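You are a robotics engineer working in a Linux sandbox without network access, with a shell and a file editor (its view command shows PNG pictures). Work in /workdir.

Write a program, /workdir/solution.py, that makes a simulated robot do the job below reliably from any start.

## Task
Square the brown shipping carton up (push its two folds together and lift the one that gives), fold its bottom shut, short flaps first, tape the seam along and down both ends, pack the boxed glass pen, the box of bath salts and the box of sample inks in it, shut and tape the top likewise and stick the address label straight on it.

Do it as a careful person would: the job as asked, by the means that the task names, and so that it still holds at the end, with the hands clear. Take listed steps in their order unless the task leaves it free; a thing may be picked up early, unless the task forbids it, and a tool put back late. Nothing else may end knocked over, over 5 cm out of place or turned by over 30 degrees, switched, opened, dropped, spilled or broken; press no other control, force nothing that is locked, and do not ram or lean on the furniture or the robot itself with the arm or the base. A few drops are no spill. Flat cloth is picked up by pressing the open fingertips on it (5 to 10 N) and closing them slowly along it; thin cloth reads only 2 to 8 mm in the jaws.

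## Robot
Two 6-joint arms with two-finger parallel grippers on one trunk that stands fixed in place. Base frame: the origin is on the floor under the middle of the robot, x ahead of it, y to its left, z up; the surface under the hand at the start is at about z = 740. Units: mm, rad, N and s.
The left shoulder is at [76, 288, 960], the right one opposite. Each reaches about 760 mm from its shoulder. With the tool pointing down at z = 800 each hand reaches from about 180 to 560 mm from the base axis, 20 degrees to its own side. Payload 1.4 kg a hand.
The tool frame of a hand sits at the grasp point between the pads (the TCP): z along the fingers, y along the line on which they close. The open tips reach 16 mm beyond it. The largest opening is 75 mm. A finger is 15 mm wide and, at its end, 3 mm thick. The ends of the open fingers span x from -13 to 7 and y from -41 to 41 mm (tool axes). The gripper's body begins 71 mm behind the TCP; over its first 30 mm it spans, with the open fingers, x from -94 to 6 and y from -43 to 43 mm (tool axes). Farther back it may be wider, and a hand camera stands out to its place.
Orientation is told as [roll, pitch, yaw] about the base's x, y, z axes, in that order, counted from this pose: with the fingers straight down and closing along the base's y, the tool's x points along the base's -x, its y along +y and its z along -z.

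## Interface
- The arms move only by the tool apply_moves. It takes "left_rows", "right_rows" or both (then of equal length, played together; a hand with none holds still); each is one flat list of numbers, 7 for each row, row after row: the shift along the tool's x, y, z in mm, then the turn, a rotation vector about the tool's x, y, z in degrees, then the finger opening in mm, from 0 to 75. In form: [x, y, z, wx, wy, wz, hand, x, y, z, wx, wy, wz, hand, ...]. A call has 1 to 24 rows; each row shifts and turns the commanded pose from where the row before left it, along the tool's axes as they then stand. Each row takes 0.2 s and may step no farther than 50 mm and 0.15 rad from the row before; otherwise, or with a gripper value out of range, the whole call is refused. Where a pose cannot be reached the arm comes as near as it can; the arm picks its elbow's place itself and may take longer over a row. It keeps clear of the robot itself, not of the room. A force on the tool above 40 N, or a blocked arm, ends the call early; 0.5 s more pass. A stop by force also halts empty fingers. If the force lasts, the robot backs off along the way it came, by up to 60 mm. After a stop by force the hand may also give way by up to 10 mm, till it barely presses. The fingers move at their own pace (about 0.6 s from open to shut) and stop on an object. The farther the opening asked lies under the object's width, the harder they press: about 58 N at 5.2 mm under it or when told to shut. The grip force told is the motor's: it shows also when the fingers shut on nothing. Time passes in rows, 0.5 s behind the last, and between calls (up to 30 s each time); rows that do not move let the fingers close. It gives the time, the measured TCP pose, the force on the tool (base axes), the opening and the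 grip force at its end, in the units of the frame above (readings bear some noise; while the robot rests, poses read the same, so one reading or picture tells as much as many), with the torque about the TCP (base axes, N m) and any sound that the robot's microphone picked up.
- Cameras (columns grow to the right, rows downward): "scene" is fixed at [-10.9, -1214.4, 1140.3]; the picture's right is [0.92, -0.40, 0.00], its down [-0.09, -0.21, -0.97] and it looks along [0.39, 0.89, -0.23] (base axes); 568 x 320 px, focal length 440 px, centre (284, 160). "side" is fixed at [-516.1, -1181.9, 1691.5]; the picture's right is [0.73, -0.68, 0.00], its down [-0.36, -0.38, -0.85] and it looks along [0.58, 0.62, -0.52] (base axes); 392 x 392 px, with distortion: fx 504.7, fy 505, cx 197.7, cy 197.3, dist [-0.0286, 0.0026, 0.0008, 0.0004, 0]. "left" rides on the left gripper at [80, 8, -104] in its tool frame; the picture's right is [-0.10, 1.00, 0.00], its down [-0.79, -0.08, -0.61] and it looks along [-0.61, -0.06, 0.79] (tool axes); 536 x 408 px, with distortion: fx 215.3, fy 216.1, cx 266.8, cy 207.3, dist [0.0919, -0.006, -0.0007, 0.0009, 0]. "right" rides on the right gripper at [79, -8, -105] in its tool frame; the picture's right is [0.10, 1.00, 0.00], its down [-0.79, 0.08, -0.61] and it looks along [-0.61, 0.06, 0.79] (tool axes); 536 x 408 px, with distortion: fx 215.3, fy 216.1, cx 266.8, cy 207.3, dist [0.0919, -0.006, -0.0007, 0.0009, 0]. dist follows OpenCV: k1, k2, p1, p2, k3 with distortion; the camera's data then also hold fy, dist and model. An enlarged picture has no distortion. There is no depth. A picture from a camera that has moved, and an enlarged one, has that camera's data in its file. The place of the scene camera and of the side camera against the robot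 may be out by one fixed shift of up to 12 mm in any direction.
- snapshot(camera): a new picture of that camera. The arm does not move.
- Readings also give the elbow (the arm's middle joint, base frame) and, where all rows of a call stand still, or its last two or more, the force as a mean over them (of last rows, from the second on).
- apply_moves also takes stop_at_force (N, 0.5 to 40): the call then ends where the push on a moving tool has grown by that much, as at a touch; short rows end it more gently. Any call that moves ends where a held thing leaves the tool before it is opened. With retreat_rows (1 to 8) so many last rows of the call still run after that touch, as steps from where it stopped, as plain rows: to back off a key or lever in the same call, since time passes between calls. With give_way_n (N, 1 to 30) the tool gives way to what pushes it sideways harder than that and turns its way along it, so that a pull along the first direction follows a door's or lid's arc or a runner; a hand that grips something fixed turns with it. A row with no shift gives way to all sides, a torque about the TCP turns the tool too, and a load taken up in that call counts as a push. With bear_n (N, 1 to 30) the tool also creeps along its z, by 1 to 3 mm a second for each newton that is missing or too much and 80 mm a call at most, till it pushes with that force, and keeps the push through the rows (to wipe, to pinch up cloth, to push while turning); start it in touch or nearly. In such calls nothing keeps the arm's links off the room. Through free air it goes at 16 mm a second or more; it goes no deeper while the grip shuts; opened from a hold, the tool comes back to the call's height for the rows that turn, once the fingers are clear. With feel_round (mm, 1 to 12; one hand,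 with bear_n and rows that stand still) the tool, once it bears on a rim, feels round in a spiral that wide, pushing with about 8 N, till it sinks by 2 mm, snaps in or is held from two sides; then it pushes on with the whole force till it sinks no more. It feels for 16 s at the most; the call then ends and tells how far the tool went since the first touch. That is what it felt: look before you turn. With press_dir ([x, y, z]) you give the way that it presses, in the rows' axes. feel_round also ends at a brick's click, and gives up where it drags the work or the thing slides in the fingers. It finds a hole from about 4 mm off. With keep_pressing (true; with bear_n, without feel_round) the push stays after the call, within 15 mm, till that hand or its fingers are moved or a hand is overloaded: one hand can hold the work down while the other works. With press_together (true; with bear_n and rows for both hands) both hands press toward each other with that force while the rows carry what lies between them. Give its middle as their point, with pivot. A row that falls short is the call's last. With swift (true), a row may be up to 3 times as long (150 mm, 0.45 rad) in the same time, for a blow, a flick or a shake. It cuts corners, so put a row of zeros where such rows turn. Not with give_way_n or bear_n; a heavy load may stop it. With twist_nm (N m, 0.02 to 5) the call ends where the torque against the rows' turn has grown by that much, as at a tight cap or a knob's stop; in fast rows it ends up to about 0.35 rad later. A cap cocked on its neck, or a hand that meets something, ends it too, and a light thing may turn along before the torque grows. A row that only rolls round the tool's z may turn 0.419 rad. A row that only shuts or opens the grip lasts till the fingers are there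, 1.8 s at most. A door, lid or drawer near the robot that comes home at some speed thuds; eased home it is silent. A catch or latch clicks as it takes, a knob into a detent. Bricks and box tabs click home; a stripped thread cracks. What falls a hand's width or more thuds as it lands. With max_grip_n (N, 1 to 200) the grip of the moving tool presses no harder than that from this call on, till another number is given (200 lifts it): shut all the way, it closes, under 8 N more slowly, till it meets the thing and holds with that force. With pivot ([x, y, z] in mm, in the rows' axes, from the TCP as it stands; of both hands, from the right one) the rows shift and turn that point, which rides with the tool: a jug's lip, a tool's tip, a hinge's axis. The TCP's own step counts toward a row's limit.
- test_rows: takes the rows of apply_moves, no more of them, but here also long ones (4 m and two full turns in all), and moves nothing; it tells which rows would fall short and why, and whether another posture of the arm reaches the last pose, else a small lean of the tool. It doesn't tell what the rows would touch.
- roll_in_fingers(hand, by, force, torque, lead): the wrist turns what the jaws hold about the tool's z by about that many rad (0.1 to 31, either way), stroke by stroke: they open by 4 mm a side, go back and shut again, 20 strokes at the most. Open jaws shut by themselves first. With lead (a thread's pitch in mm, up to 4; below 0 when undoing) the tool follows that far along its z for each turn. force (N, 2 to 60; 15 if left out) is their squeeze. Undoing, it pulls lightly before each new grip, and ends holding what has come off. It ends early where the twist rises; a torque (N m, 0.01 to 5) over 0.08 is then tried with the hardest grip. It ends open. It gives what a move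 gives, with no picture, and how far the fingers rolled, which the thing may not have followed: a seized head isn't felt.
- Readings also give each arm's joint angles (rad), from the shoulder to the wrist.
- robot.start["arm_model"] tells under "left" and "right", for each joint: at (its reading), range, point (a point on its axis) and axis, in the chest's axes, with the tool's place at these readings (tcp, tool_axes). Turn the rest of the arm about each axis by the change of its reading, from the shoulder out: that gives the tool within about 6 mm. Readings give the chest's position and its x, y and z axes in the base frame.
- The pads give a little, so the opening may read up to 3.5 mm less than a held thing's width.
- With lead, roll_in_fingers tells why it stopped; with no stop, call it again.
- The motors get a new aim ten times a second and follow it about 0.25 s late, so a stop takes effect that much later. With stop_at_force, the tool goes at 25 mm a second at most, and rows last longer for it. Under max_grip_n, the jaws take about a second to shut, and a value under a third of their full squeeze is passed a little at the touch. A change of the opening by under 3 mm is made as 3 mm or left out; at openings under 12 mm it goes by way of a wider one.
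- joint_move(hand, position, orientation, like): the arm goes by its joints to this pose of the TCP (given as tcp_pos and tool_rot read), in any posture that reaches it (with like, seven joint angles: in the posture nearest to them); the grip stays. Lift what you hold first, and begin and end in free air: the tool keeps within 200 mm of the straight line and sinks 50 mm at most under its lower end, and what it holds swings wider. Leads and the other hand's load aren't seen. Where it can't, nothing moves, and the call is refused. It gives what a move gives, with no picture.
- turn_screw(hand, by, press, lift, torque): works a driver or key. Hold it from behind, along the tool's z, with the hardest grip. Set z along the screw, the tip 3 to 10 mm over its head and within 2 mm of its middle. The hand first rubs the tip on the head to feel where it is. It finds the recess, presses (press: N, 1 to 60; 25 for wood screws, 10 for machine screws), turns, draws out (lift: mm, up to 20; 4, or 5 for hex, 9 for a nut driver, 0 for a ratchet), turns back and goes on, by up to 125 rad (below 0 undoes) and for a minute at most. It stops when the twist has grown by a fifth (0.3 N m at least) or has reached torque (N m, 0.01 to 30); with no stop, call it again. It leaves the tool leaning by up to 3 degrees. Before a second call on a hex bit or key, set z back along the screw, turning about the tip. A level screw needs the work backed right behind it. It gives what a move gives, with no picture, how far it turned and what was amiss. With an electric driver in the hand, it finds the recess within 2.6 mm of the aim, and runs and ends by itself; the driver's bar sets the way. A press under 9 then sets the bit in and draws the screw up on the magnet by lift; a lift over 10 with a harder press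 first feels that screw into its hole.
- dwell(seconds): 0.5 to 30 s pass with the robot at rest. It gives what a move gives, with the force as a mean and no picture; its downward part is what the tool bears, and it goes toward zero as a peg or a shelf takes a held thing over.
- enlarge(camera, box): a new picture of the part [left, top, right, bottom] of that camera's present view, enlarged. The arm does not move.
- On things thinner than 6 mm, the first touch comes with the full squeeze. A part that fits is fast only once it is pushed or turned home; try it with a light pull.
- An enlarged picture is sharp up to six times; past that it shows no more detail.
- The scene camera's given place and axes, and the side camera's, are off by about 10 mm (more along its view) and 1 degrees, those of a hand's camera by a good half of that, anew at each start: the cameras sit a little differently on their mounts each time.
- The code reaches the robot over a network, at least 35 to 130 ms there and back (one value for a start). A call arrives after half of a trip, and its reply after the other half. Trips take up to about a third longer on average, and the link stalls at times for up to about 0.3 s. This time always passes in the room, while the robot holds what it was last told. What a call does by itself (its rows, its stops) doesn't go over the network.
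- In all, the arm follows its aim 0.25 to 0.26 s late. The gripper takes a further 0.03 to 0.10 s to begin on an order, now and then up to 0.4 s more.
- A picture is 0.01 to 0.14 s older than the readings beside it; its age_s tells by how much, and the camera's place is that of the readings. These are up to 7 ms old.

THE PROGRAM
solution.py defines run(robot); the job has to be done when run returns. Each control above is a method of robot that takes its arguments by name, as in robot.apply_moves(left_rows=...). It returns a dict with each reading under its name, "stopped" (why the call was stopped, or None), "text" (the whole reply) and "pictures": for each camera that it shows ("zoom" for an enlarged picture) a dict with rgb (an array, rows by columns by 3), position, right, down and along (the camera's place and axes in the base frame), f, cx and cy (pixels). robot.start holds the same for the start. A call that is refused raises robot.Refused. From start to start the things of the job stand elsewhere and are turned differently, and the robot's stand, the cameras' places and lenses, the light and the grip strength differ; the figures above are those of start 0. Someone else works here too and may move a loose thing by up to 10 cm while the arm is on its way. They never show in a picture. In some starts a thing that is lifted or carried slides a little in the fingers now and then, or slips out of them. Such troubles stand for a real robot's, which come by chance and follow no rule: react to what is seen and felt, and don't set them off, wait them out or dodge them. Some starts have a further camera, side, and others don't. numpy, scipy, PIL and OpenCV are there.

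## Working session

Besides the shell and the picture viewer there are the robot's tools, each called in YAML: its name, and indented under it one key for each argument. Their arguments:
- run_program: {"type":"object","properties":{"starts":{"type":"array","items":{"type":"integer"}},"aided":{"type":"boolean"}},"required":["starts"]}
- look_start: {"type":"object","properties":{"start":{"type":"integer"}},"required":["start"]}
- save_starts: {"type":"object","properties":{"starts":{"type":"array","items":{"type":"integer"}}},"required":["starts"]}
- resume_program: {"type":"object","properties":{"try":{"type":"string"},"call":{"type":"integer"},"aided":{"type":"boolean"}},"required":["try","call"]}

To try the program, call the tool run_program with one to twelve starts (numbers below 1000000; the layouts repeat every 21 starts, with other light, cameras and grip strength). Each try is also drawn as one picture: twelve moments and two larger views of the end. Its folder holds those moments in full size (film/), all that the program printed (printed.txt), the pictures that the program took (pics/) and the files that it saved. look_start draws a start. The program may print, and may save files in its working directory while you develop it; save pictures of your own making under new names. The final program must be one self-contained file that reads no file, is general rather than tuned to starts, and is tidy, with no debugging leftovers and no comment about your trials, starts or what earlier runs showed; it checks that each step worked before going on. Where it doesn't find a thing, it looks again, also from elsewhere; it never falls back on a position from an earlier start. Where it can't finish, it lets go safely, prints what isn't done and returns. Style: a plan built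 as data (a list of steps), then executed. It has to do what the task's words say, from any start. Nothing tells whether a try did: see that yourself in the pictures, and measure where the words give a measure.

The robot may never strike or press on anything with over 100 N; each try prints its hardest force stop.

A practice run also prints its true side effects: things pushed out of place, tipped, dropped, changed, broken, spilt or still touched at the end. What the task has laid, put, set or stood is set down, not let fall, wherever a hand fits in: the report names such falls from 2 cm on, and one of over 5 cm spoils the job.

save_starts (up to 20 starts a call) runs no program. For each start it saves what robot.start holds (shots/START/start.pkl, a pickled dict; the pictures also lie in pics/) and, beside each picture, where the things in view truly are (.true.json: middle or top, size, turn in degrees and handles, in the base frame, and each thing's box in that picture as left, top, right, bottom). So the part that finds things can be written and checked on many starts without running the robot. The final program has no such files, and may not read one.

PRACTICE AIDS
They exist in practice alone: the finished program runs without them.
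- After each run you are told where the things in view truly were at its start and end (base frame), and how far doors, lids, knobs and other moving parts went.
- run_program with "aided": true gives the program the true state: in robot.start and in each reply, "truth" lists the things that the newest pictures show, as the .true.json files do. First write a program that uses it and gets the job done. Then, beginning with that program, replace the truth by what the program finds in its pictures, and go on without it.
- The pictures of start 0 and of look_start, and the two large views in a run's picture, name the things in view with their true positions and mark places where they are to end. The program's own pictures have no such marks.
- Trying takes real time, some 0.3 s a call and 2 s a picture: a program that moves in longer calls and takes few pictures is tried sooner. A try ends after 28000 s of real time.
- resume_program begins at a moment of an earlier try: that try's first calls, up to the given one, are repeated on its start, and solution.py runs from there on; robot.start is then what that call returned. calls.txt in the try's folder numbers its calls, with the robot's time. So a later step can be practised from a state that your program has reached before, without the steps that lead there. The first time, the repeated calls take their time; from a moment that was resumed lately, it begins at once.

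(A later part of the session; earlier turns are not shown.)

```bash
cd /workdir && cat src/carton.py src/handling.py src/things.py
```

```text
# ----------------------------------------------------------------------------------------------------------------------
# The carton
# ----------------------------------------------------------------------------------------------------------------------

LENGTH, WIDTH, HEIGHT, FLAP, BOARD = 230.0, 150.0, 111.0, 76.0, 3.5
WALLS = ("front", "right", "back", "left")
SHORT_WALLS, LONG_WALLS = ("left", "right"), ("front", "back")
TOP, BOTTOM = 1, -1


class Carton:
    """The carton's frame lies in its middle, x toward its right wall and z toward its top.

    The corner angle is 0 when it is flat and 90 when it is square; a flap's angle is 0 in line with its wall
    and 90 when it is shut."""

    def __init__(self, frame, corner=90.0, flaps=None):
        self.frame, self.corner = frame, corner
        self.flaps = dict(flaps or {(wall, end): 0.0 for wall in WALLS for end in (TOP, BOTTOM)})

    def copy(self, frame=None, corner=None):
        return Carton(self.frame if frame is None else frame, self.corner if corner is None else corner, self.flaps)

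    def wall(self, name):
        """The frame in the middle of a wall's board, with y pointing out of the carton and z toward its top."""
        across = rot(Z, -self.corner)[:, 0]
        middle, turned = {"front": (-across * WIDTH / 2, 0), "right": (X * LENGTH / 2, -self.corner),
                          "back": (across * WIDTH / 2, 180), "left": (-X * LENGTH / 2, 180 - self.corner)}[name]
        return self.frame @ pose(middle, rot(Z, turned)) @ pose(Y * BOARD / 2)

    def flap(self, name, end, angle=None):
        """The frame in the middle of a flap's crease, with y on its outer side and z toward its free edge."""
        angle = self.flaps[name, end] if angle is None else angle
        height = HEIGHT / 2 - (BOARD if name in SHORT_WALLS else 0)
        return self.wall(name) @ pose(Z * end * height, np.diag([end, 1.0, end]) @ rot(X, angle))

    def panels(self):
        """A box for each wall and flap."""
        boxes = {}
        for name in WALLS:
            half = np.array([WIDTH, BOARD, HEIGHT - 2 * BOARD] if name in SHORT_WALLS else [LENGTH, BOARD, HEIGHT]) / 2
            boxes[name] = Box(self.wall(name), -half, half)
            for end in (TOP, BOTTOM):
                boxes[name, end] = Box(self.flap(name, end), [3 - half[0], -BOARD / 2, 0], [half[0] - 3, BOARD / 2, FLAP])
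        return boxes

    def corners(self):
        signs = np.mgrid[-1:2:2, -1:2:2, -1:2:2].reshape(3, -1).T
        return np.vstack([apply(box.frame, signs * box.half) for box in self.panels().values()])

    def rested(self):
        """The same carton, lowered or raised on to the table."""
        return self.copy(shifted(self.frame, Z * (TABLE - self.corners()[:, 2].min())))


def lying_carton(site, corner):
    """The carton on its front wall, whose middle is at a site on the table, with its x along the site's."""
    across = WIDTH / 2 * rot(Y, -corner)[:, 0]
    return Carton(site @ pose(across + BOARD * Z, axes(Y, X)), corner)
# ----------------------------------------------------------------------------------------------------------------------
# Handling the carton with the fingertips
# ----------------------------------------------------------------------------------------------------------------------


def downward_turns(count=90, rolls=16):
    """Orientations of a tool, spread evenly from straight down to a little above level."""
    k = np.arange(count) + 0.5
    heights, bearings = -1 + 1.15 * k / count, k * np.pi * (3 - np.sqrt(5))
    ways = np.column_stack([np.sqrt(1 - heights ** 2) * np.cos(bearings), np.sqrt(1 - heights ** 2) * np.sin(bearings), heights])
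    return np.array([axes(way, Z) @ rot(Z, roll) for way in ways for roll in np.arange(rolls) * 360 / rolls])


ANY_TURN = downward_turns()
TABLE_TOP = Box(pose(), [0, -2000, 0], [2000, 2000, TABLE])


def touching(point, normal, turns):
    """For each orientation, the tool's pose with which the fingertips touch a surface at this point."""
    depth = (-(normal @ turns) @ TIP_CORNERS.T).max(axis=-1)
    return poses_of(point + depth[..., None] * normal - turns @ TIP, turns)


def fingertip_layers(points, normals, lean, flat_side=0.35, weight=1.0):
    """The poses with which closed fingertips may touch each of these points, leaning by so much at most, and their costs."""
    leans, grippy = np.degrees(np.arccos(-normals @ ANY_TURN[:, :, 2].T)), -normals @ ANY_TURN[:, :, 0].T < flat_side
    return dict(layers=[touching(point, normal, ANY_TURN) for point, normal in zip(points, normals)],
                costs=np.where(grippy & (leans < lean), weight * (leans / 60) ** 2, np.inf))


def paired_turns(rolls, leans):
    """Orientations with which both open fingertips touch a face that looks along y, and which may follow which."""
    turns = np.array([rot(Y, roll) @ axes(-Y, X) @ rot(Y, lean) for roll in rolls for lean in leans])
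    roll, lean = np.divmod(np.arange(len(turns)), len(leans))
    return turns, (roll[:, None] == roll) & (np.abs(lean[:, None] - lean) <= 2), np.tile(leans, len(rolls))


Carry = namedtuple("Carry", "ways grips pushes end")
Fold = namedtuple("Fold", "ways pushes angles radius creases")
Touch = namedtuple("Touch", "tip tilt force", defaults=[0 * Z])
Hold = namedtuple("Hold", "corner left right")
Phase = namedtuple("Phase", "holds settle wait", defaults=[False, 0])


def at_folds(corner, share=1.0, left_off=(0, 0, 0), right_off=(0, 0, 0)):
    """The left fingertips on the table at the left fold, and the right ones pushing the right fold toward them."""
    sine, cosine, beyond = np.sin(np.radians(corner)), np.cos(np.radians(corner)), max(corner - 90, 0)
    fold = np.array([LENGTH / 2 + WIDTH * cosine + BOARD * sine + 5 - beyond / 15, 0, WIDTH * sine - 3.2 + beyond / 10])
    force = share * np.interp(corner, [5, 8, 12, 20, 30, 45, 60, 90], [24, 22, 19, 14, 10, 7, 5, 4])
    push, down = force * unit(fold + LENGTH / 2 * X), (2 + 0.15 * force) * (not np.any(left_off))
    return Hold(corner, Touch(np.add([-117, 0, 1], left_off), np.interp(corner, [60, 100], [45, 57]), push * [1, 1, 0] - down * Z),
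                Touch(fold + right_off, np.interp(corner, [0, 30, 80, 110], [0, -10, -10, 8]), -push))


def on_top(corner, along=0.0, down=0.0, above=0.0, left_off=(0, 0, 0)):
    """The right fingertips on the upper wall of the lying carton, and the left ones at its left fold or beside it."""
    top = rot(Y, -corner) @ X * WIDTH + [20, 0, 2 * BOARD + above]
    return Hold(corner, at_folds(max(corner, 100), 0.3, left_off).left, Touch(top, -12, np.array([-along, 0, -down])))


ASIDE = (-115, 0, 170)
RAISING = [Phase([at_folds(2, 0, (-18, 0, 40), (15, 0, 48)), at_folds(2, 0, (-7, 0, 0.5), (10, 0, 0))], settle=True),
           Phase([at_folds(2, 0)] + [at_folds(corner) for corner in (2, 5, 8, 13)]),
           Phase([at_folds(corner) for corner in (19, 24, 30, 42, 54)]),
           Phase([at_folds(corner) for corner in (66, 78, 90, 100, 108, 116)], wait=12),
           Phase([at_folds(104, 0), at_folds(90, 0), at_folds(76, 0), at_folds(62, 0, right_off=(10, 0, 0)),
                  at_folds(62, 0, right_off=(15, 0, 50))])]


def overbending(corner, wait=15):
    """The phases that take the walls from their resting angle to their stop, from where they spring back square."""
    return [Phase([on_top(corner, above=25)], settle=True),
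            Phase([on_top(corner), on_top(corner, 1, 3), on_top((corner + 90) / 2, 1.5, 3.5), on_top(90, 2, 4),
                   on_top(100, 1.5, 5), on_top(110, 1, 6)]),
            Phase([on_top(110, 1, 6, left_off=off) for off in ((-18, 0, 14), (-50, 0, 70), ASIDE)]),
            Phase([on_top(angle, 0, 6, left_off=ASIDE) for angle in (120, 128, 136)], wait=wait),
            Phase([on_top(angle, 0, down, left_off=ASIDE) for angle, down in ((125, 4), (114, 3), (102, 2), (90, 1))]
                  + [on_top(90, above=30, left_off=ASIDE)])]


class Handling:
    """What the two hands do with the carton."""

    def __init__(self, rig):
        self.rig, self.carton = rig, None

    def place_carton(self, carton):
        self.carton = carton
        self.rig.obstacles["carton"] = list(carton.panels().values())

    def go_to(self, ways, grips=None):
        """Takes the hands through free air to where their ways begin."""
        rig = self.rig
        rig.fingers(grips or dict.fromkeys(ways, 0))
        for arm, way in ways.items():
            rig.travel(arm, way.qs[0])
        rig.settle(*ways, within=1.2)

    def plan_touches(self, tracks, stages, away=20, **limits):
        """Ways for the closed fingertips along rows of points and normals, from and to a little off the surface."""
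        wishes, touched = {}, [[TABLE_TOP, *stage.panels().values()] for stage in stages[:1] + stages + stages[-1:]]
        for arm, track in tracks.items():
            points, normals = np.array([track[0], *track, track[-1]]).swapaxes(0, 1)
            points[[0, -1]] += away * normals[[0, -1]]
            wishes[arm] = dict(**fingertip_layers(points, normals, **limits), grip=0, ignore=("carton", "table"), room=4, touched=touched)
        return self.rig.plan_both(wishes)

    def slide(self, site, goal):
        """Drags the flat carton from one site to another under two fingertips."""
        rig, sites = self.rig, [site] + line([site, goal], 40, 8)
        spots = {rig.left: [-40, 0, 9.0], rig.right: [190, 0, 12.5]}
        ways = self.plan_touches({arm: [(apply(s, spot), Z) for s in sites] for arm, spot in spots.items()},
                                 [lying_carton(s, 2) for s in sites], lean=30)
        if not ways:
            raise Trouble("the hands cannot slide the carton")
        self.go_to(ways)
        rig.straight({arm: way.poses[[1, 1]] for arm, way in ways.items()}, {arm: [0 * Z, -5 * Z] for arm in ways}, rows=3)
        drag = {arm: 1.7 * unit(apply(goal, spot) - apply(site, spot) + 1e-6) - 5 * Z for arm, spot in spots.items()}
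        rig.straight({arm: way.poses[2:-1] for arm, way in ways.items()}, drag, step=10)
        rig.straight({arm: way.poses[-2:] for arm, way in ways.items()}, rows=3)
        self.place_carton(lying_carton(goal, 2))

    def plan_bending(self, site, phases):
        """Ways for both hands' closed fingertips through the holds of these phases, or None."""
        def hand(grip, pitch):
            turned = site[:3, :3] @ rot(X, pitch) @ axes(rot(Y, -grip.tilt) @ -Z, -Y)
            return pose(apply(site, grip.tip) - turned @ TIP, turned)
        holds, pitches = [hold for phase in phases for hold in phase.holds], np.arange(-24, 49, 12)
        touched = [[TABLE_TOP, *lying_carton(site, hold.corner).panels().values()] for hold in holds]
        return self.rig.plan_both({
            arm: dict(layers=[[hand(getattr(hold, arm.name), pitch) for pitch in pitches] for hold in holds], costs=(pitches / 40) ** 2,
                      links=np.abs(pitches[:, None] - pitches) <= 12, grip=0, ignore=("carton", "table"), touched=touched, room=2)
            for arm in self.rig.arms})

    def bend(self, site, phases, ways):
        """Takes the fingertips through the phases, and checks that the carton has kept up with them."""
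        rig, first = self.rig, 0
        self.go_to(ways)
        for phase in phases:
            part, first = slice(first, first + len(phase.holds)), first + len(phase.holds)
            thrusts = {arm: [site[:3, :3] @ getattr(hold, arm.name).force for hold in phase.holds] for arm in ways}
            rig.straight({arm: way.poses[part] for arm, way in ways.items()}, thrusts, rows=4)
            self.note(phase.holds[-1].corner)
            if phase.settle:
                rig.settle(rig.right, within=0.6)
            if max(gap(arm.tool, arm.target)[0] for arm in ways) > 28:
                raise Trouble("the fingertips have slipped off the carton")
            if phase.wait:
                rig.call("dwell", seconds=phase.wait)

    def plan_carry(self, carton, keys, driver):
        """How the hands carry the carton between its short walls through these frames, or None.

        The driver's open fingertips turn it; it pivots on the closed fingertips of the other hand."""
        frames = [carton.copy(frame).rested().frame for frame in line([carton.frame, *keys], 70, 15)]
        frames = [carton.frame] * 2 + [shifted(frame, 20 * Z) for frame in [carton.frame] + frames] + frames[-1:] * 2
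        stages = [carton.copy(frame) for frame in frames]
        rolls = np.add.outer([90, 270], np.arange(-45, 46, 15)).ravel()
        turns, links, leans = paired_turns(rolls, np.arange(-21, 29, 7))
        wishes, pushes = {}, {}
        for arm in self.rig.arms:
            name = max(SHORT_WALLS, key=lambda wall: arm.side * carton.wall(wall)[1, 3])
            faces = np.array([stage.wall(name) for stage in stages])
            faces[[0, -1]] = faces[[0, -1]] @ pose(22 * Y)
            if arm is driver:
                wishes[arm] = dict(layers=faces[:, None] @ touching(Y * BOARD / 2, Y, turns), costs=(leans / 25) ** 2, links=links, grip=75)
            else:
                wishes[arm] = dict(**fingertip_layers((faces @ pose(Y * BOARD / 2))[:, :3, 3], faces[:, :3, 1], 38), grip=0)
            wishes[arm].update(ignore=("carton",), touched=[list(stage.panels().values()) for stage in stages])
            pushes[arm] = -faces[:, :3, 1]
        ways = self.rig.plan_both(wishes)
        return ways and Carry(ways, {arm: wishes[arm]["grip"] for arm in ways}, pushes, stages[-1])

    def carry(self, plan, force=7.0):
        rig, (ways, grips, pushes, end) = self.rig, plan
        self.go_to(ways, grips)
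        rig.straight({arm: shifted(way.poses[1], 2 * pushes[arm][1]) for arm, way in ways.items()}, rows=5)
        rig.straight({arm: way.poses[1] for arm, way in ways.items()}, {arm: force * pushes[arm][1] for arm in ways}, rows=4)
        self.note("clamped")
        for part in np.array_split(np.arange(2, len(pushes[rig.left]) - 1), 4):
            rig.straight({arm: way.poses[part] for arm, way in ways.items()}, {arm: force * pushes[arm][part] for arm in ways}, step=12, degrees=3)
            self.note("carried")
        rig.straight({arm: way.poses[-2:] for arm, way in ways.items()}, rows=4)
        self.place_carton(end)

    def plan_folding(self, strokes, angles, radius):
        """Ways for the closed fingertips to fold flaps through these angles, or None.

        Strokes give for each hand a flap and the place along its crease."""
        stages = [self.carton.copy() for _ in angles]
        for stage, angle in zip(stages, angles):
            stage.flaps.update({flap: angle for flap, _ in strokes.values()})
        tracks = {arm: [(apply(stage.flap(*flap), [place, BOARD / 2, radius(angle)]), stage.flap(*flap)[:3, 1]) for stage, angle in zip(stages, angles)]
                  for arm, (flap, place) in strokes.items()}
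        ways = self.plan_touches(tracks, stages, away=14, lean=80, flat_side=1, weight=4)
        return ways and Fold(ways, {arm: -np.array(track)[:, 1] for arm, track in tracks.items()}, angles, radius,
                             {arm: self.carton.flap(*flap, 0) for arm, (flap, _) in strokes.items()})

    def push_flaps(self, plan, angles, moments, **options):
        """Takes the fingertips to where the flaps have these angles, bearing on them with these moments in N mm.

        Gives the angle that the flaps have reached."""
        places = np.interp(angles, plan.angles, np.arange(len(plan.angles)))
        steps = [(min(int(place), len(plan.angles) - 2), place) for place in places]
        goals = {arm: [blend(way.poses[k + 1], way.poses[k + 2], place - k) for k, place in steps] for arm, way in plan.ways.items()}
        pushes = {arm: np.array([unit(push[k] + (place - k) * (push[k + 1] - push[k])) for k, place in steps]) for arm, push in plan.pushes.items()}
        self.rig.straight(goals, {arm: push * np.divide(moments, plan.radius(angles))[:, None] for arm, push in pushes.items()}, **options)
        off = sum((apply(arm.tool, TIP) - apply(arm.target, TIP)) @ crease[:3, :3] for arm, crease in plan.creases.items())
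        _, y, z = off / len(goals) + rot(X, angles[-1]) @ Z * plan.radius(angles[-1])
        return np.degrees(np.arctan2(-y, z))

    def fold(self, plan, moment):
        """Folds two flaps toward each other step by step, pushing as hard as they turn out to need."""
        self.go_to(plan.ways)
        angle, extra, last = self.push_flaps(plan, plan.angles[:1], [0]), 0.0, plan.angles[-1]
        for _ in range(40):
            aim = min(angle + 9, last)
            angle = self.push_flaps(plan, [aim], [moment(aim) + extra], rows=3)
            self.note(f"{aim:.0f} {angle:.0f} M {moment(aim) + extra:.0f}")
            if aim == last and angle > last - 3:
                return moment(aim) + extra
            extra = np.clip(extra + 12 * (aim - angle - 1), -0.6 * moment(aim), 550)
        raise Trouble("the flaps do not fold")
# ----------------------------------------------------------------------------------------------------------------------
# Loose things, and how they are taken and set down
# ----------------------------------------------------------------------------------------------------------------------


class Thing:
    """A loose thing. Its frame lies in its middle, with x along it and z up as it lies on the table."""

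    def __init__(self, name, parts, weight, width, squeeze):
        self.name, self.parts, self.weight, self.width, self.squeeze = name, np.array(parts, float), weight, width, squeeze
        self.size = self.parts[:, 1].max(axis=0) - self.parts[:, 0].min(axis=0)
        self.frame = self.grasp = None

    def boxes(self, frame):
        return [Box(frame, low, high) for low, high in self.parts]

    def lying(self, x, y, yaw):
        return flat(x, y, yaw, TABLE + self.size[2] / 2)


def boxed(name, size, weight):
    return Thing(name, [[np.multiply(size, -0.5), np.multiply(size, 0.5)]], weight, size[1], 15)


def tape_gun():
    return Thing("tape gun", [[[-153, -29, -16], [-15, -5, 16]], [[-12, -42, -29], [90, 58, 29]], [[90, -60, -29], [152, -18, 29]]], 5.6, 22, 200)


def gun_grasp(toward_nose, lean):
    """A grasp of the gun's handle from above, with the hand's camera toward its nose or away from it."""
    if toward_nose:
        return pose([-34, -17, -8], rot(Y, lean) @ axes(-Z, X))
    return pose([-42, -17, -7], rot(Y, -lean) @ DOWN)


class Carrying:
    """Takes things and sets them down."""

    def __init__(self, rig):
        self.rig = rig

    def place(self, thing, frame):
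        thing.frame = frame
        self.rig.obstacles[thing.name] = thing.boxes(frame)

    def opening(self, thing):
        return min(75.0, thing.width + 34)

    def rate(self, arm, thing, frames, grasps, lift=60.0):
        """For each frame of the thing and each grasp, how awkward it is to take it there or to set it down."""
        tools = (np.reshape(frames, (-1, 1, 4, 4)) @ np.reshape(grasps, (-1, 4, 4)))
        costs = np.zeros(tools.shape[:2])
        for height in (0, lift):
            qs, slack = arm.chain.inverse(pose(height * Z) @ tools)
            free = np.full(len(qs), -1.0)
            if (slack > 0).any():
                free[slack > 0] = self.rig.clearance(arm, qs[slack > 0], (thing.name, "table", "arm"), self.opening(thing))
            costs += np.where(free > 4, 60 * np.maximum(0.3 - slack, 0) ** 2 + 0.01 * np.maximum(25 - free, 0) ** 2, np.inf).reshape(costs.shape)
        return costs

    def hover(self, arm, thing, grasp, lift=60.0):
        self.rig.fingers({arm: self.opening(thing)})
        self.rig.travel(arm, shifted(thing.frame @ grasp, lift * Z))
        self.rig.settle(arm)

    def take(self, arm, thing, grasp, lift=60.0):
        rig, at = self.rig, thing.frame @ grasp
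        rig.straight({arm: shifted(at, 12 * Z)}, step=15)
        rig.settle(arm)
        rig.straight({arm: at}, rows=2)
        rig.settle(arm, within=1.5)
        rig.fingers({arm: 0}, max_grip_n=thing.squeeze)
        rig.fingers({arm: 0})
        if abs(arm.width + 1 - thing.width) > 5:
            rig.fingers({arm: self.opening(thing)})
            rig.straight({arm: shifted(at, lift * Z)})
            return False
        self.hold(arm, thing, inv(thing.frame) @ arm.tool)
        rig.straight({arm: shifted(at, lift * Z)}, step=12)
        return abs(arm.width + 1 - thing.width) < 5

    def hold(self, arm, thing, grasp):
        thing.grasp = grasp
        self.rig.obstacles.pop(thing.name, None)
        arm.carry(np.vstack([box.balls(24) for box in thing.boxes(inv(grasp))]), thing.weight, inv(grasp)[:3, 3])

    def set_down(self, arm, thing, frame, lift=60.0):
        rig, at = self.rig, frame @ thing.grasp
        rig.travel(arm, shifted(at, lift * Z))
        rig.straight({arm: shifted(at, 8 * Z)}, step=15)
        rig.settle(arm)
        rig.straight({arm: at}, {arm: -(thing.weight + 1) * Z}, rows=4, at=arm.middle)
        arm.carry()
        arm.thrust, arm.push = np.zeros(3), np.zeros(6)
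        rig.fingers({arm: self.opening(thing)}, max_grip_n=200)
        rig.straight({arm: shifted(at, lift * Z)}, step=15)
        self.place(thing, frame)
```

```bash
cd /workdir && cat dev/harness.py exp/common.py exp/h.py exp/tape.py exp/e26.py; cat tools/dry.py tools/lib.py
```

```text
# ---- development harness (never part of the final program) ----
import pickle, os, sys, time, traceback, io
np.set_printoptions(suppress=True, linewidth=220, precision=1)
class _P(pickle.Pickler):
    def persistent_id(self, o):
        if isinstance(o, type) and globals().get(o.__name__) is o and o.__module__ == __name__: return ('cls', o.__name__)
        if isinstance(o, Tap): return ('tap', '')
    def reducer_override(self, o):
        c = type(o)
        if globals().get(c.__name__) is c and c.__module__ == __name__ and not isinstance(o, BaseException):
            d = dict(o.__dict__)
            if c is Picture:
                d = {k: v for k, v in d.items() if k not in ('colour','tint','warmth')}; d['rgb'] = d['rgb'].astype(np.uint8)
            return object.__new__, (c,), d
        return NotImplemented
class _U(pickle.Unpickler):
    def persistent_load(self, p): return globals()[p[1]] if p[0] == 'cls' else globals().get('TAP')
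def _fix(self, d):
    self.__dict__.update(d); self.rgb = self.rgb.astype(np.float32)
Picture.__setstate__ = _fix
def dump(o, f):
    with open(f, 'wb') as h: _P(h).dump(o)
def load(f):
    with open(f, 'rb') as h: return _U(h).load()
SHORT = lambda n: n.replace('brown shipping carton', 'c').replace(' flap', '').replace('box of ', '').replace('boxed glass ', '').replace(' ', '_')
class Tap:
    def __init__(s, robot):
        s.robot = robot; s.start = robot.start; s.Refused = robot.Refused; s.n = 0; s.truth = {}; s.log = []; s.see(robot.start); s.verbose = True; s.heard_ = []; s.heard = []
    def see(s, r):
        for t in r.get('truth') or []: s.truth[SHORT(t['name'])] = dict(t, n=s.n)
    def __getattr__(s, name):
        def f(**kw):
            r = getattr(s.robot, name)(**kw); s.n += 1; s.see(r)
            extra = [l for l in r['text'].split('\n') if l and not l.startswith(('time', 'left_', 'right_', 'chest', 'left joints', 'right joints', 'taken', 'stops so far', 'stopped in')) and 'of its own' not in l]
            s.heard = getattr(s,'heard_',[]); s.heard_ = s.heard = s.heard + [e for e in extra if 'heard' in e]
            if extra or r['stopped']: print('  >>', s.n, r['stopped'] or '', [e[:200] for e in extra])
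            s.log.append(dict(n=s.n, name=name, r={k: v for k, v in r.items() if k not in ('pictures', 'text')}))
            return r
        return f
def hinges():
    t = TAP.truth; g = lambda k: ('%4.0f' % t[k]['now'] + ('' if t[k]['n'] == TAP.n else '?')) if k in t else '   -'
    c = t.get('c', {})
    return 'walls' + g('c_right_wall') + g('c_back_wall') + g('c_left_wall') + ' bot(l,r,f,b)' + ''.join(g(f'c_{k}_bottom') for k in ('left', 'right', 'front', 'back')) + ' top' + ''.join(g(f'c_{k}_top') for k in ('left', 'right', 'front', 'back')) + f" c{c.get('centre')} yaw {c.get('yaw')} tilt {c.get('tilt')}" + ('' if c.get('n') == TAP.n else '?')
def show(*arms, tag=''):
    for a in arms:
        print(TAP.n, tag, a.name[0], 'tip', apply(a.tool, TIP), 'err', apply(a.tool, TIP) - apply(a.target, TIP), 'dq', np.degrees(a.q - a.goal), 'F', a.force, 'w', a.width)
def scene(name, cam='scene', at=None, span=500):
    p = Picture(TAP.start['pictures'][cam]) if cam in TAP.start.get('pictures', {}) else TAP.cams[cam]
    if at is None: d = TAP.snapshot(camera=cam)['pictures'][cam]
    else:
        c = apply(inv(p.read), at); u, v = p.project(c)[0]; hh = min(p.focal[0] * span / 2 / c[2], p.height / 2); hw = min(hh * p.width / p.height, p.width / 2)
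        u = np.clip(u, hw, p.width - hw); v = np.clip(v, hh, p.height - hh)
        d = TAP.enlarge(camera=cam, box=[int(u - hw), int(v - hh), int(u + hw), int(v + hh)])['pictures']['zoom']
    cv2.imwrite(f'v{TAP.n:04d}_{name}.png', d['rgb'][..., ::-1])
def checkpoint(job, name):
    dump(dict(job=job, n=TAP.n, truth=TAP.truth, cams=TAP.cams), f'ck_{TAP.n:04d}_{name}.pkl'); print('CHECKPOINT', TAP.n, name)
def begin(robot, resume=None):
    global TAP
    TAP = Tap(robot)
    if resume:
        import glob
        d = load(sorted(glob.glob('/workdir/runs/' + resume))[-1]); TAP.n = d['n']; TAP.truth = d['truth']; TAP.cams = d['cams']; TAP.see(robot.start)
        for a in d['job'].rig.arms:
            if not hasattr(a,'weight'): a.carry(a.held)
            if not hasattr(a,'thrust'): a.thrust=np.zeros(3)
            a.calibrate(a.errors)
        return d['job']
    TAP.cams = {c: Picture(p) for c, p in robot.start['pictures'].items()}
def draw(im, pic, segs, col, scale=1):
    for a, b in segs:
        P = np.linspace(a, b, 10); P = P[P[:, 2] > 10]
        if len(P) > 1: cv2.polylines(im, [(((pic.project(P) + .5) * scale - .5) * 16).round().astype(np.int32)], False, col, 1, cv2.LINE_AA, 4)
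def sheet(tiles, cols, out='/tmp/m.png'):
    h = max(t.shape[0] for t in tiles); w = max(t.shape[1] for t in tiles)
    M = np.zeros((h * ((len(tiles) + cols - 1) // cols), w * cols, 3), np.uint8)
    for k, t in enumerate(tiles): M[k // cols * h:k // cols * h + t.shape[0], k % cols * w:k % cols * w + t.shape[1]] = t
    cv2.imwrite(out, M[..., ::-1])
def truth_carton(t=None, G=np.eye(4)):
    t = t or TAP.truth; parts = {k: v for k, v in t.items() if k.startswith('c_') and 'now' in v}
    newest = max(v.get('n', 0) for v in parts.values()); fresh = {k: v for k, v in parts.items() if v.get('n', 0) == newest}
    ws = [(v.get('n', 0), v['now'] if 'back' not in k else 180 - v['now']) for k, v in parts.items() if k.endswith('wall')]
    c = Carton(np.eye(4), max(ws)[1] if ws else 2.0)
    for (w, e) in c.flaps:
        k = f"c_{w}_{'top' if e > 0 else 'bottom'}"
        if k in parts: c.flaps[w, e] = parts[k]['now']
    P = c.panels(); A, B = [], []
    for k, v in fresh.items():
        _, w, kind = k.split('_')
        if kind == 'wall': A.append(P[w].frame[:3, 3]); B.append(v['centre'])
        else:
            e = 1 if kind == 'top' else -1
            A += [P[w, e].frame[:3, 3], c.flap(w, e)[:3, 3]]; B += [v['centre'], v['pivot']]
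    A, B = np.array(A), np.array(B, float); r = Rotation.align_vectors(B - B.mean(0), A - A.mean(0))[0].as_matrix()
    c.frame = pose(B.mean(0) - r @ A.mean(0), r); c.misfit = np.abs(apply(c.frame, A) - B).max(); c.frame = G @ c.frame
    return c
def describe(c):
    f = c.frame
    return f"at {f[:3,3]} x {f[:3,0].round(2).tolist()} z {f[:3,2].round(2).tolist()} corner {c.corner:.1f} bot(f,r,b,l) {np.array([c.flaps[w,-1] for w in WALLS])} top {np.array([c.flaps[w,1] for w in WALLS])}"
WHY=[False]; _plan=Rig.plan
def _plan_why(self,arm,layers,costs=0.0,links=None,touched=None,others=None,room=5.0,**scene):
    w=_plan(self,arm,layers,costs,links,touched,others,room,**scene)
    if w is None and WHY[0]:
        layers=np.asarray(layers); cs=np.broadcast_to(costs,layers.shape[:2]); out=[]
        for k,l in enumerate(layers):
            qs,sl=arm.chain.inverse(l); ok=(sl>0)&np.isfinite(cs[k])
            if not ok.any(): out.append(f'{k}:reach({np.degrees(sl[np.isfinite(cs[k])].max()):.0f})'); continue
            kw=dict(other=None if others is None else others[k],touched=touched[k] if touched else (),**scene); f=self.clearance(arm,qs[ok],**kw)
            if f.max()<room:
                q=qs[ok][f.argmax()]; names=[n for n in list(self.obstacles)+['table','arm'] if self.clearance(arm,q,**{**kw,'ignore':(*kw.get('ignore',()),n)})[0]>f.max()+1e-6]
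                if self.clearance(arm,q,**{**kw,'touched':()})[0]>f.max()+1e-6: names.append('touched')
                out.append(f'{k}:{f.max():.0f}{names or "body"}')
        print('  no plan',arm.name,len(layers),'layers:',' '.join(out) or 'no chain')
    return w
Rig.plan=_plan_why
class Job: pass
def truth_obstacles(rig, board_x):
    t=TAP.truth
    for k in ('pen','bath_salts','sample_inks','red_tape_gun','label_feeder'):
        if k in t:
            s=np.array(t[k]['size']); rig.obstacles[k]=[Box(pose(t[k]['centre'],rot(Z,t[k]['yaw'])),-s/2,s/2)]
    rig.obstacles['board']=[Box(pose([board_x,-200,TABLE],rot(Y,20)),[0,-300,0],[200,300,320])]
def park(rig,arm):
    rig.travel(arm,np.array([-0.5,-0.2,1.9,1.2,1.57,0]))
def calibrate(job,views=7):
    rig=job.rig; cal=job.cal=Calibration(rig)
    for a in rig.arms[::-1]:
        p=Picture(rig.robot.start['pictures'][a.name]); print('mount',a.find_mount(p)); cal.add(rig.placed(a,p))
    for a in rig.arms[::-1]:
        park(rig,rig.other(a))
        for k in range(views):
            rig.travel(a,cal.next_view(a)); ok=cal.add(rig.look(a)); print(a.name,ok,round(cal.misfit,2),cal.places)
        print(a.errors)
def tframe(job,k):
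    t=TAP.truth[k]; return job.G@pose(t['centre'],rot(Z,t['yaw']))
def t_obstacles(job):
    for k in ('pen','bath_salts','sample_inks','red_tape_gun','label_feeder'):
        if k in TAP.truth:
            s=np.array(TAP.truth[k]['size']); job.rig.obstacles[k]=[Box(tframe(job,k),-s/2,s/2)]
    if 'address_label' in TAP.truth:
        F=tframe(job,'address_label'); job.rig.obstacles['label_feeder']=[Box(F,[-60,-35,-75],[60,85,2]),Box(F,[-40,-60,-6],[40,57,4])]
class H(Handling):
    def see(s,tag=''):
        s.place_carton(truth_carton(G=s.job.G)); print(TAP.n,tag,describe(s.carton)); return s.carton
    def note(s,tag):
        if globals().get('DRY'): return
        c=truth_carton(G=s.job.G); f=c.frame
        print(TAP.n,tag,*[f"{a.name[0]} err {apply(a.tool,TIP)-apply(a.target,TIP)} F {wrench(a)[0]}" for a in s.rig.arms],'|',f[:3,3],'x',f[:3,0].round(2).tolist(),'z',f[:3,2].round(2).tolist(),'c',round(c.corner,1),'bot',np.array([c.flaps[w,-1] for w in WALLS]).round().astype(int),'top',np.array([c.flaps[w,1] for w in WALLS]).round().astype(int))
    def sync(s,tag=''):
        if not globals().get('DRY'): s.see(tag)
def hand(job):
    h=H(job.rig); h.job=job
    for k in list(job.rig.obstacles):
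        if k=='c' or k in Carton(np.eye(4)).panels(): del job.rig.obstacles[k]
    return h
def tell(ways):
    for a,w in ways.items(): print(a.name,'cost',round(w.cost,1),'z',[p[:3,2].round(1).tolist() for p in w.poses[[1,len(w.poses)//2,-1]]],'q',np.degrees(w.qs[[1,-1]]).astype(int).tolist())
def lying(x,y,yaw): return pose([x,y,0],rot(Z,yaw)@axes(X,-Y))
def bottom_up(x,y,yaw): return pose([x,y,0],rot(Z,yaw)@axes(-Z,-Y))
def upright(x,y,yaw): return pose([x,y,0],rot(Z,yaw)@axes(Z,-Y))
def move(h,*keys,force=7,driver=None):
    rs=[r for r in (h.plan_carry(h.carton,keys,d) for d in ([driver] if driver else h.rig.arms)) if r]
    if not rs: raise Trouble('no carry')
    r=min(rs,key=lambda r:sum(w.cost for w in r.ways.values())); print(list(r.grips.values()))
    tell(r.ways); h.carry(r,force=force); h.sync('free')
def site_of(c):
    f=c.wall('front'); return flat(f[0,3],f[1,3],heading(f[:3,0]))
def rested_frames(c,keys,lift=0):
    fr=[c.copy(f).rested().frame for f in line([c.frame,*keys],60,15)]
    return [shifted(f,Z*lift) for f in fr[:-1]]+fr[-1:]
def wrench(a):
    """force at the tip that explains the joints' bend beyond the feed-forward"""
    m=a.angles; aim=a.motors.inverse(a.sent)[0][0]; tau=(aim-m-FRICTION*a.way)*STIFFNESS
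    tool,jac=(x[0] for x in a.chain.jacobians(a.q)); r=tool[:3,:3]@TIP
    A=(jac[:3].T+np.cross(jac[3:].T,r))*1e-3; w=1/(FRICTION*STIFFNESS+.02)
    return np.linalg.lstsq(A*w[:,None],tau*w,rcond=None)[0],(tau*1000).round()
def peek(rig,arm,eye,at,span=None,room=8,name=None):
    opts=[(r,ab) for r in range(-150,181,30) for ab in (10,20,30,36)]
    offs=np.vstack([[0,0,0],np.random.default_rng(0).normal(0,45,(20,3))])
    w=rig.choose(arm,[[aimed(arm,eye+o,at,r,ab)] for r,ab in opts for o in offs],np.array([ab/10+abs(r)/90+np.linalg.norm(o)/20 for r,ab in opts for o in offs]),room=room)
    if w is None: print('no view',eye); return None
    rig.travel(arm,w.qs[0]); return snap(rig,arm,at,span,name)
def snap(rig,arm,at,span,name):
    p=rig.look(arm,at,span) if span else rig.look(arm)
    if name: cv2.imwrite(f'v{TAP.n:04d}_{name}.png',p.rgb[...,::-1].astype(np.uint8))
    return p
ROLLER,ROLLER_R=np.array([142,-49.5,0]),12.0
def closed_face(c,end):
    f=c.frame; x=f[:3,0]*(-np.sign(f[1,0])); x=unit(x*[1,1,0])
    return pose(f[:3,3]+Z*(HEIGHT+BOARD)/2,axes(Z,x))
def gun_at(top,u,w,alpha,v=0):
    r=top[:3,:3]@axes(-Y,X)@rot(Z,-alpha)
    return pose(apply(top,[u,v,w])-r@ROLLER,r)
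def plan_press(h,top,shut,u,heights,grip,others=None,lean=48,rs=[-15,0,15,165,180,195],w=.1):
    rig=h.rig; L=rig.left
    turns,links,leans=paired_turns(rs,np.arange(-56,57,8)); rolls=np.repeat(np.abs(wrap(np.array(rs),180)),15)
    faces=np.array([top@pose([u,0,w],axes(-Y,X)) for w in heights])
    return rig.plan(L,faces[:,None]@touching(0*Y,Y,turns),costs=((np.abs(leans)-lean)/25)**2+rolls*w,links=links,grip=grip,ignore=('carton',),touched=[list(shut.panels().values())]*len(heights),others=others)
def roll(h,gun,top,keys,**o):
    rig=h.rig; R=rig.right; at=apply(inv(gun.grasp),ROLLER)
    rig.straight({R:[gun_at(top,u,w,a)@gun.grasp for u,w,a,_,_ in keys]},{R:[top[:3,:3]@[fu,0,fw] for _,_,_,fu,fw in keys]},at=at,**{'step':8,**o})
    g=inv(top)@R.tool@inv(gun.grasp)
    if not globals().get('DRY'):
        c=truth_carton(G=h.job.G); f=inv(top)@c.frame
        print(TAP.n,keys[-1],'roller',apply(g,ROLLER),'a',round(np.degrees(np.arctan2(-g[2,0],g[0,0])),1),'| carton',f[:3,3]+[0,0,57.25],'yaw',round(wrap(heading(f[:3,0]),180),1),*[np.array([c.flaps[w,e] for w in WALLS]).round().astype(int) for e in (-1,1)],'L',apply(inv(top),apply(rig.left.tool,TIP)))
    return apply(g,ROLLER)
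GUN_BALLS=np.array([[39+33*np.cos(a),8+33*np.sin(a),z,22] for a in np.arange(8)*np.pi/4 for z in(-10,10)]+[[x,-17,0,17] for x in range(-138,-10,20)]+[[x,y,z,15] for x,y in((140,-48),(115,-28),(130,-25)) for z in(-16,16)])
def run(robot):
    WHY[0]=True
    job=begin(robot,'036*/ck_0270*'); rig=job.rig; L,R=rig.arms; h=hand(job); dry=globals().get('DRY'); gun=job.gun
    R.held=moved(inv(gun.grasp),GUN_BALLS); c=h.see(); top=closed_face(c,BOTTOM); shut=c.copy(); shut.flaps.update({(w,BOTTOM):90 for w in WALLS})
    way=plan_press(h,top,shut,-55,[60,32,16,0],75); tell({L:way}); h.go_to({L:way},{L:75})
    for k,F in ((1,2),(2,8),(3,14)): rig.straight({L:way.poses[k]},{L:-F*Z},rows=4)
    h.place_carton(shut); rig.fingers({L:44}); h.sync(); top=job.top=closed_face(h.carton,BOTTOM); U=top[:3,0]
    rig.travel(R,gun_at(top,160,-52,90)@gun.grasp); at=apply(inv(gun.grasp),ROLLER)
    roll(h,gun,top,[(138,-52,90,0,0)]); rig.settle(R,at=at)
    rig.straight({L:way.poses[-1]},{L:-15*Z+2.5*U},rows=2)
    checkpoint(job,'ready')
    roll(h,gun,top,[(130.5,-52,90,0,0),(130.5,-52,90,-5,0)],rows=4)
    roll(h,gun,top,[(130.5,-10,90,-5,0)],step=5)
    for w in (-5,0,4,8,12):
        p=roll(h,gun,top,[(130.5,w,90,-5,0)],rows=2)
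        if p[0]<119 or dry: break
    roll(h,gun,top,[(100,12,88,0,-6)],rows=4)
    roll(h,gun,top,[(55,12,85,0,-6)]); scene('tape',at=apply(top,[100,0,-20]),span=220)
    rig.straight({L:[L.target,way.poses[1],shifted(way.poses[1],-60*U)]},rows=3); park(rig,L)
    roll(h,gun,top,[(0,12,70,0,-6)])
    roll(h,gun,top,[(-50,12,40,0,-6)])
    roll(h,gun,top,[(-100,12,8,0,-6)])
    q=R.chain.inverse([gun_at(top,u,w,8)@gun.grasp for u,w in ((-100,12),(-100,12),(-130,5),(-130,-52))])[0]
    for u in (-40,-20,0,20,40):
        w2=plan_press(h,top,h.carton if not dry else shut,u,[25,0,0,0],30,others=q,lean=25,rs=np.arange(0,360,15),w=0); print(u,w2 and w2.cost)
        if w2: break
    tell({L:w2}); h.go_to({L:w2},{L:30}); rig.straight({L:w2.poses[[1,1]]},{L:[0*Z,-15*Z-2.5*U]},rows=4)
    checkpoint(job,'edge')
    for u in (-110,-115,-120,-125,-130):
        p=roll(h,gun,top,[(u,12,8,0,-6)],rows=2)
        if p[2]<2 or dry: break
    roll(h,gun,top,[(-130.5,-12,8,5,0)],rows=4)
    roll(h,gun,top,[(-130.5,-52,8,5,0)],step=5)
    roll(h,gun,top,[(-130.5,-52,8,0,0),(-133,-54,8,0,0)],rows=3)
    rig.straight({L:w2.poses[[1,0]]},rows=3); park(rig,L)
    for a,u in ((20,-133),(35,-133),(45,-135),(52,-137),(60,-140),(70,-143)):
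        roll(h,gun,top,[(u,-56,a,0,0)],degrees=4)
        if any('snap' in e for e in TAP.heard): break
    roll(h,gun,top,[(-200,-50,60,0,0)],step=20); rig.travel(R,job.gun.frame@pose(100*Z)@gun.grasp)
    peek(rig,L,apply(top,[-260,-20,80]),apply(top,[-118,0,-20]),220,name='end'); scene('tape',at=apply(top,[0,0,0]),span=250)
    checkpoint(job,'taped')
"""dry run of solution.py on an ideal robot: python3 tools/dry.py START [truth-checkpoint glob]"""
import sys,pickle,os,glob,time
import numpy as np
os.makedirs('/tmp/dry',exist_ok=True); os.chdir('/tmp/dry')
exec(compile(open('/workdir/solution.py').read(),'solution.py','exec'))
class Dry:
    class Refused(Exception): pass
    def __init__(s,n): s.start=pickle.load(open(f'/workdir/shots/{n}/start.pkl','rb')); s.start.pop('truth',None); s.t=0
    def reply(s):
        r=dict(stopped=None,text='',time=s.t)
        for a in RIG[0].arms:
            m=a.goal-np.radians(a.errors[:6]); m=m-a.sag(m); T=a.motors.forward(m); j=np.zeros(7); j[JOINTS]=m
            r.update({a.name+'_tcp_pos':T[:3,3],a.name+'_tool_rot':Rotation.from_matrix(T[:3,:3]@DOWN.T).as_euler('xyz'),a.name+'_joint angles':j,a.name+'_contact_force':np.zeros(3),a.name+'_torque':np.zeros(3),a.name+'_grip_width':a.grip})
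        return r
    def apply_moves(s,**k): s.t+=.5+.2*len(k.get('left_rows') or k.get('right_rows'))/7; return s.reply()
    def joint_move(s,**k): return s.reply()
    def dwell(s,**k): return s.reply()
    def snapshot(s,camera): return dict(stopped=None,text='',pictures={camera:s.start['pictures'].get(camera,s.start['pictures']['scene'])})
    def enlarge(s,camera,box): return dict(stopped=None,text='',pictures={'zoom':s.start['pictures'].get(camera,s.start['pictures']['scene'])})
RIG=[]; _call=Rig.call
def call(self,*a,**k): RIG[:]=[self]; return _call(self,*a,**k)
Rig.call=call; DRY=True; t0=time.time(); d=Dry(int(sys.argv[1])); run(d); print('dry ok: robot s',round(d.t),'cpu s',round(time.time()-t0))
import pickle,sys,glob,json,os
for _f in open('/workdir/src/ORDER').read().split(): exec(compile(open('/workdir/src/'+_f).read(),_f,'exec'))
exec(open('/workdir/dev/harness.py').read())
class FakeRobot:
    class Refused(Exception): pass
    def __init__(s,n): s.start=pickle.load(open(f'/workdir/shots/{n}/start.pkl','rb'))
def truth_of(n):
    return {SHORT(t['name']):t for f in glob.glob(f'/workdir/shots/{n}/pics/*.true.json') for t in json.load(open(f))['things']}
def carton_of(t):
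    if 'c' in t: return flat(*t['c']['centre'][:2],t['c']['yaw'])
    w=t.get('c_back_wall') or t['c_right_wall']; yaw=heading(-np.array(w['axis']))-90
    T=flat(*w['pivot'][:2],yaw); return T@pose([-265 if 'c_back_wall' in t else -115,0,0])
exec(open('/workdir/exp/common.py').read())
```

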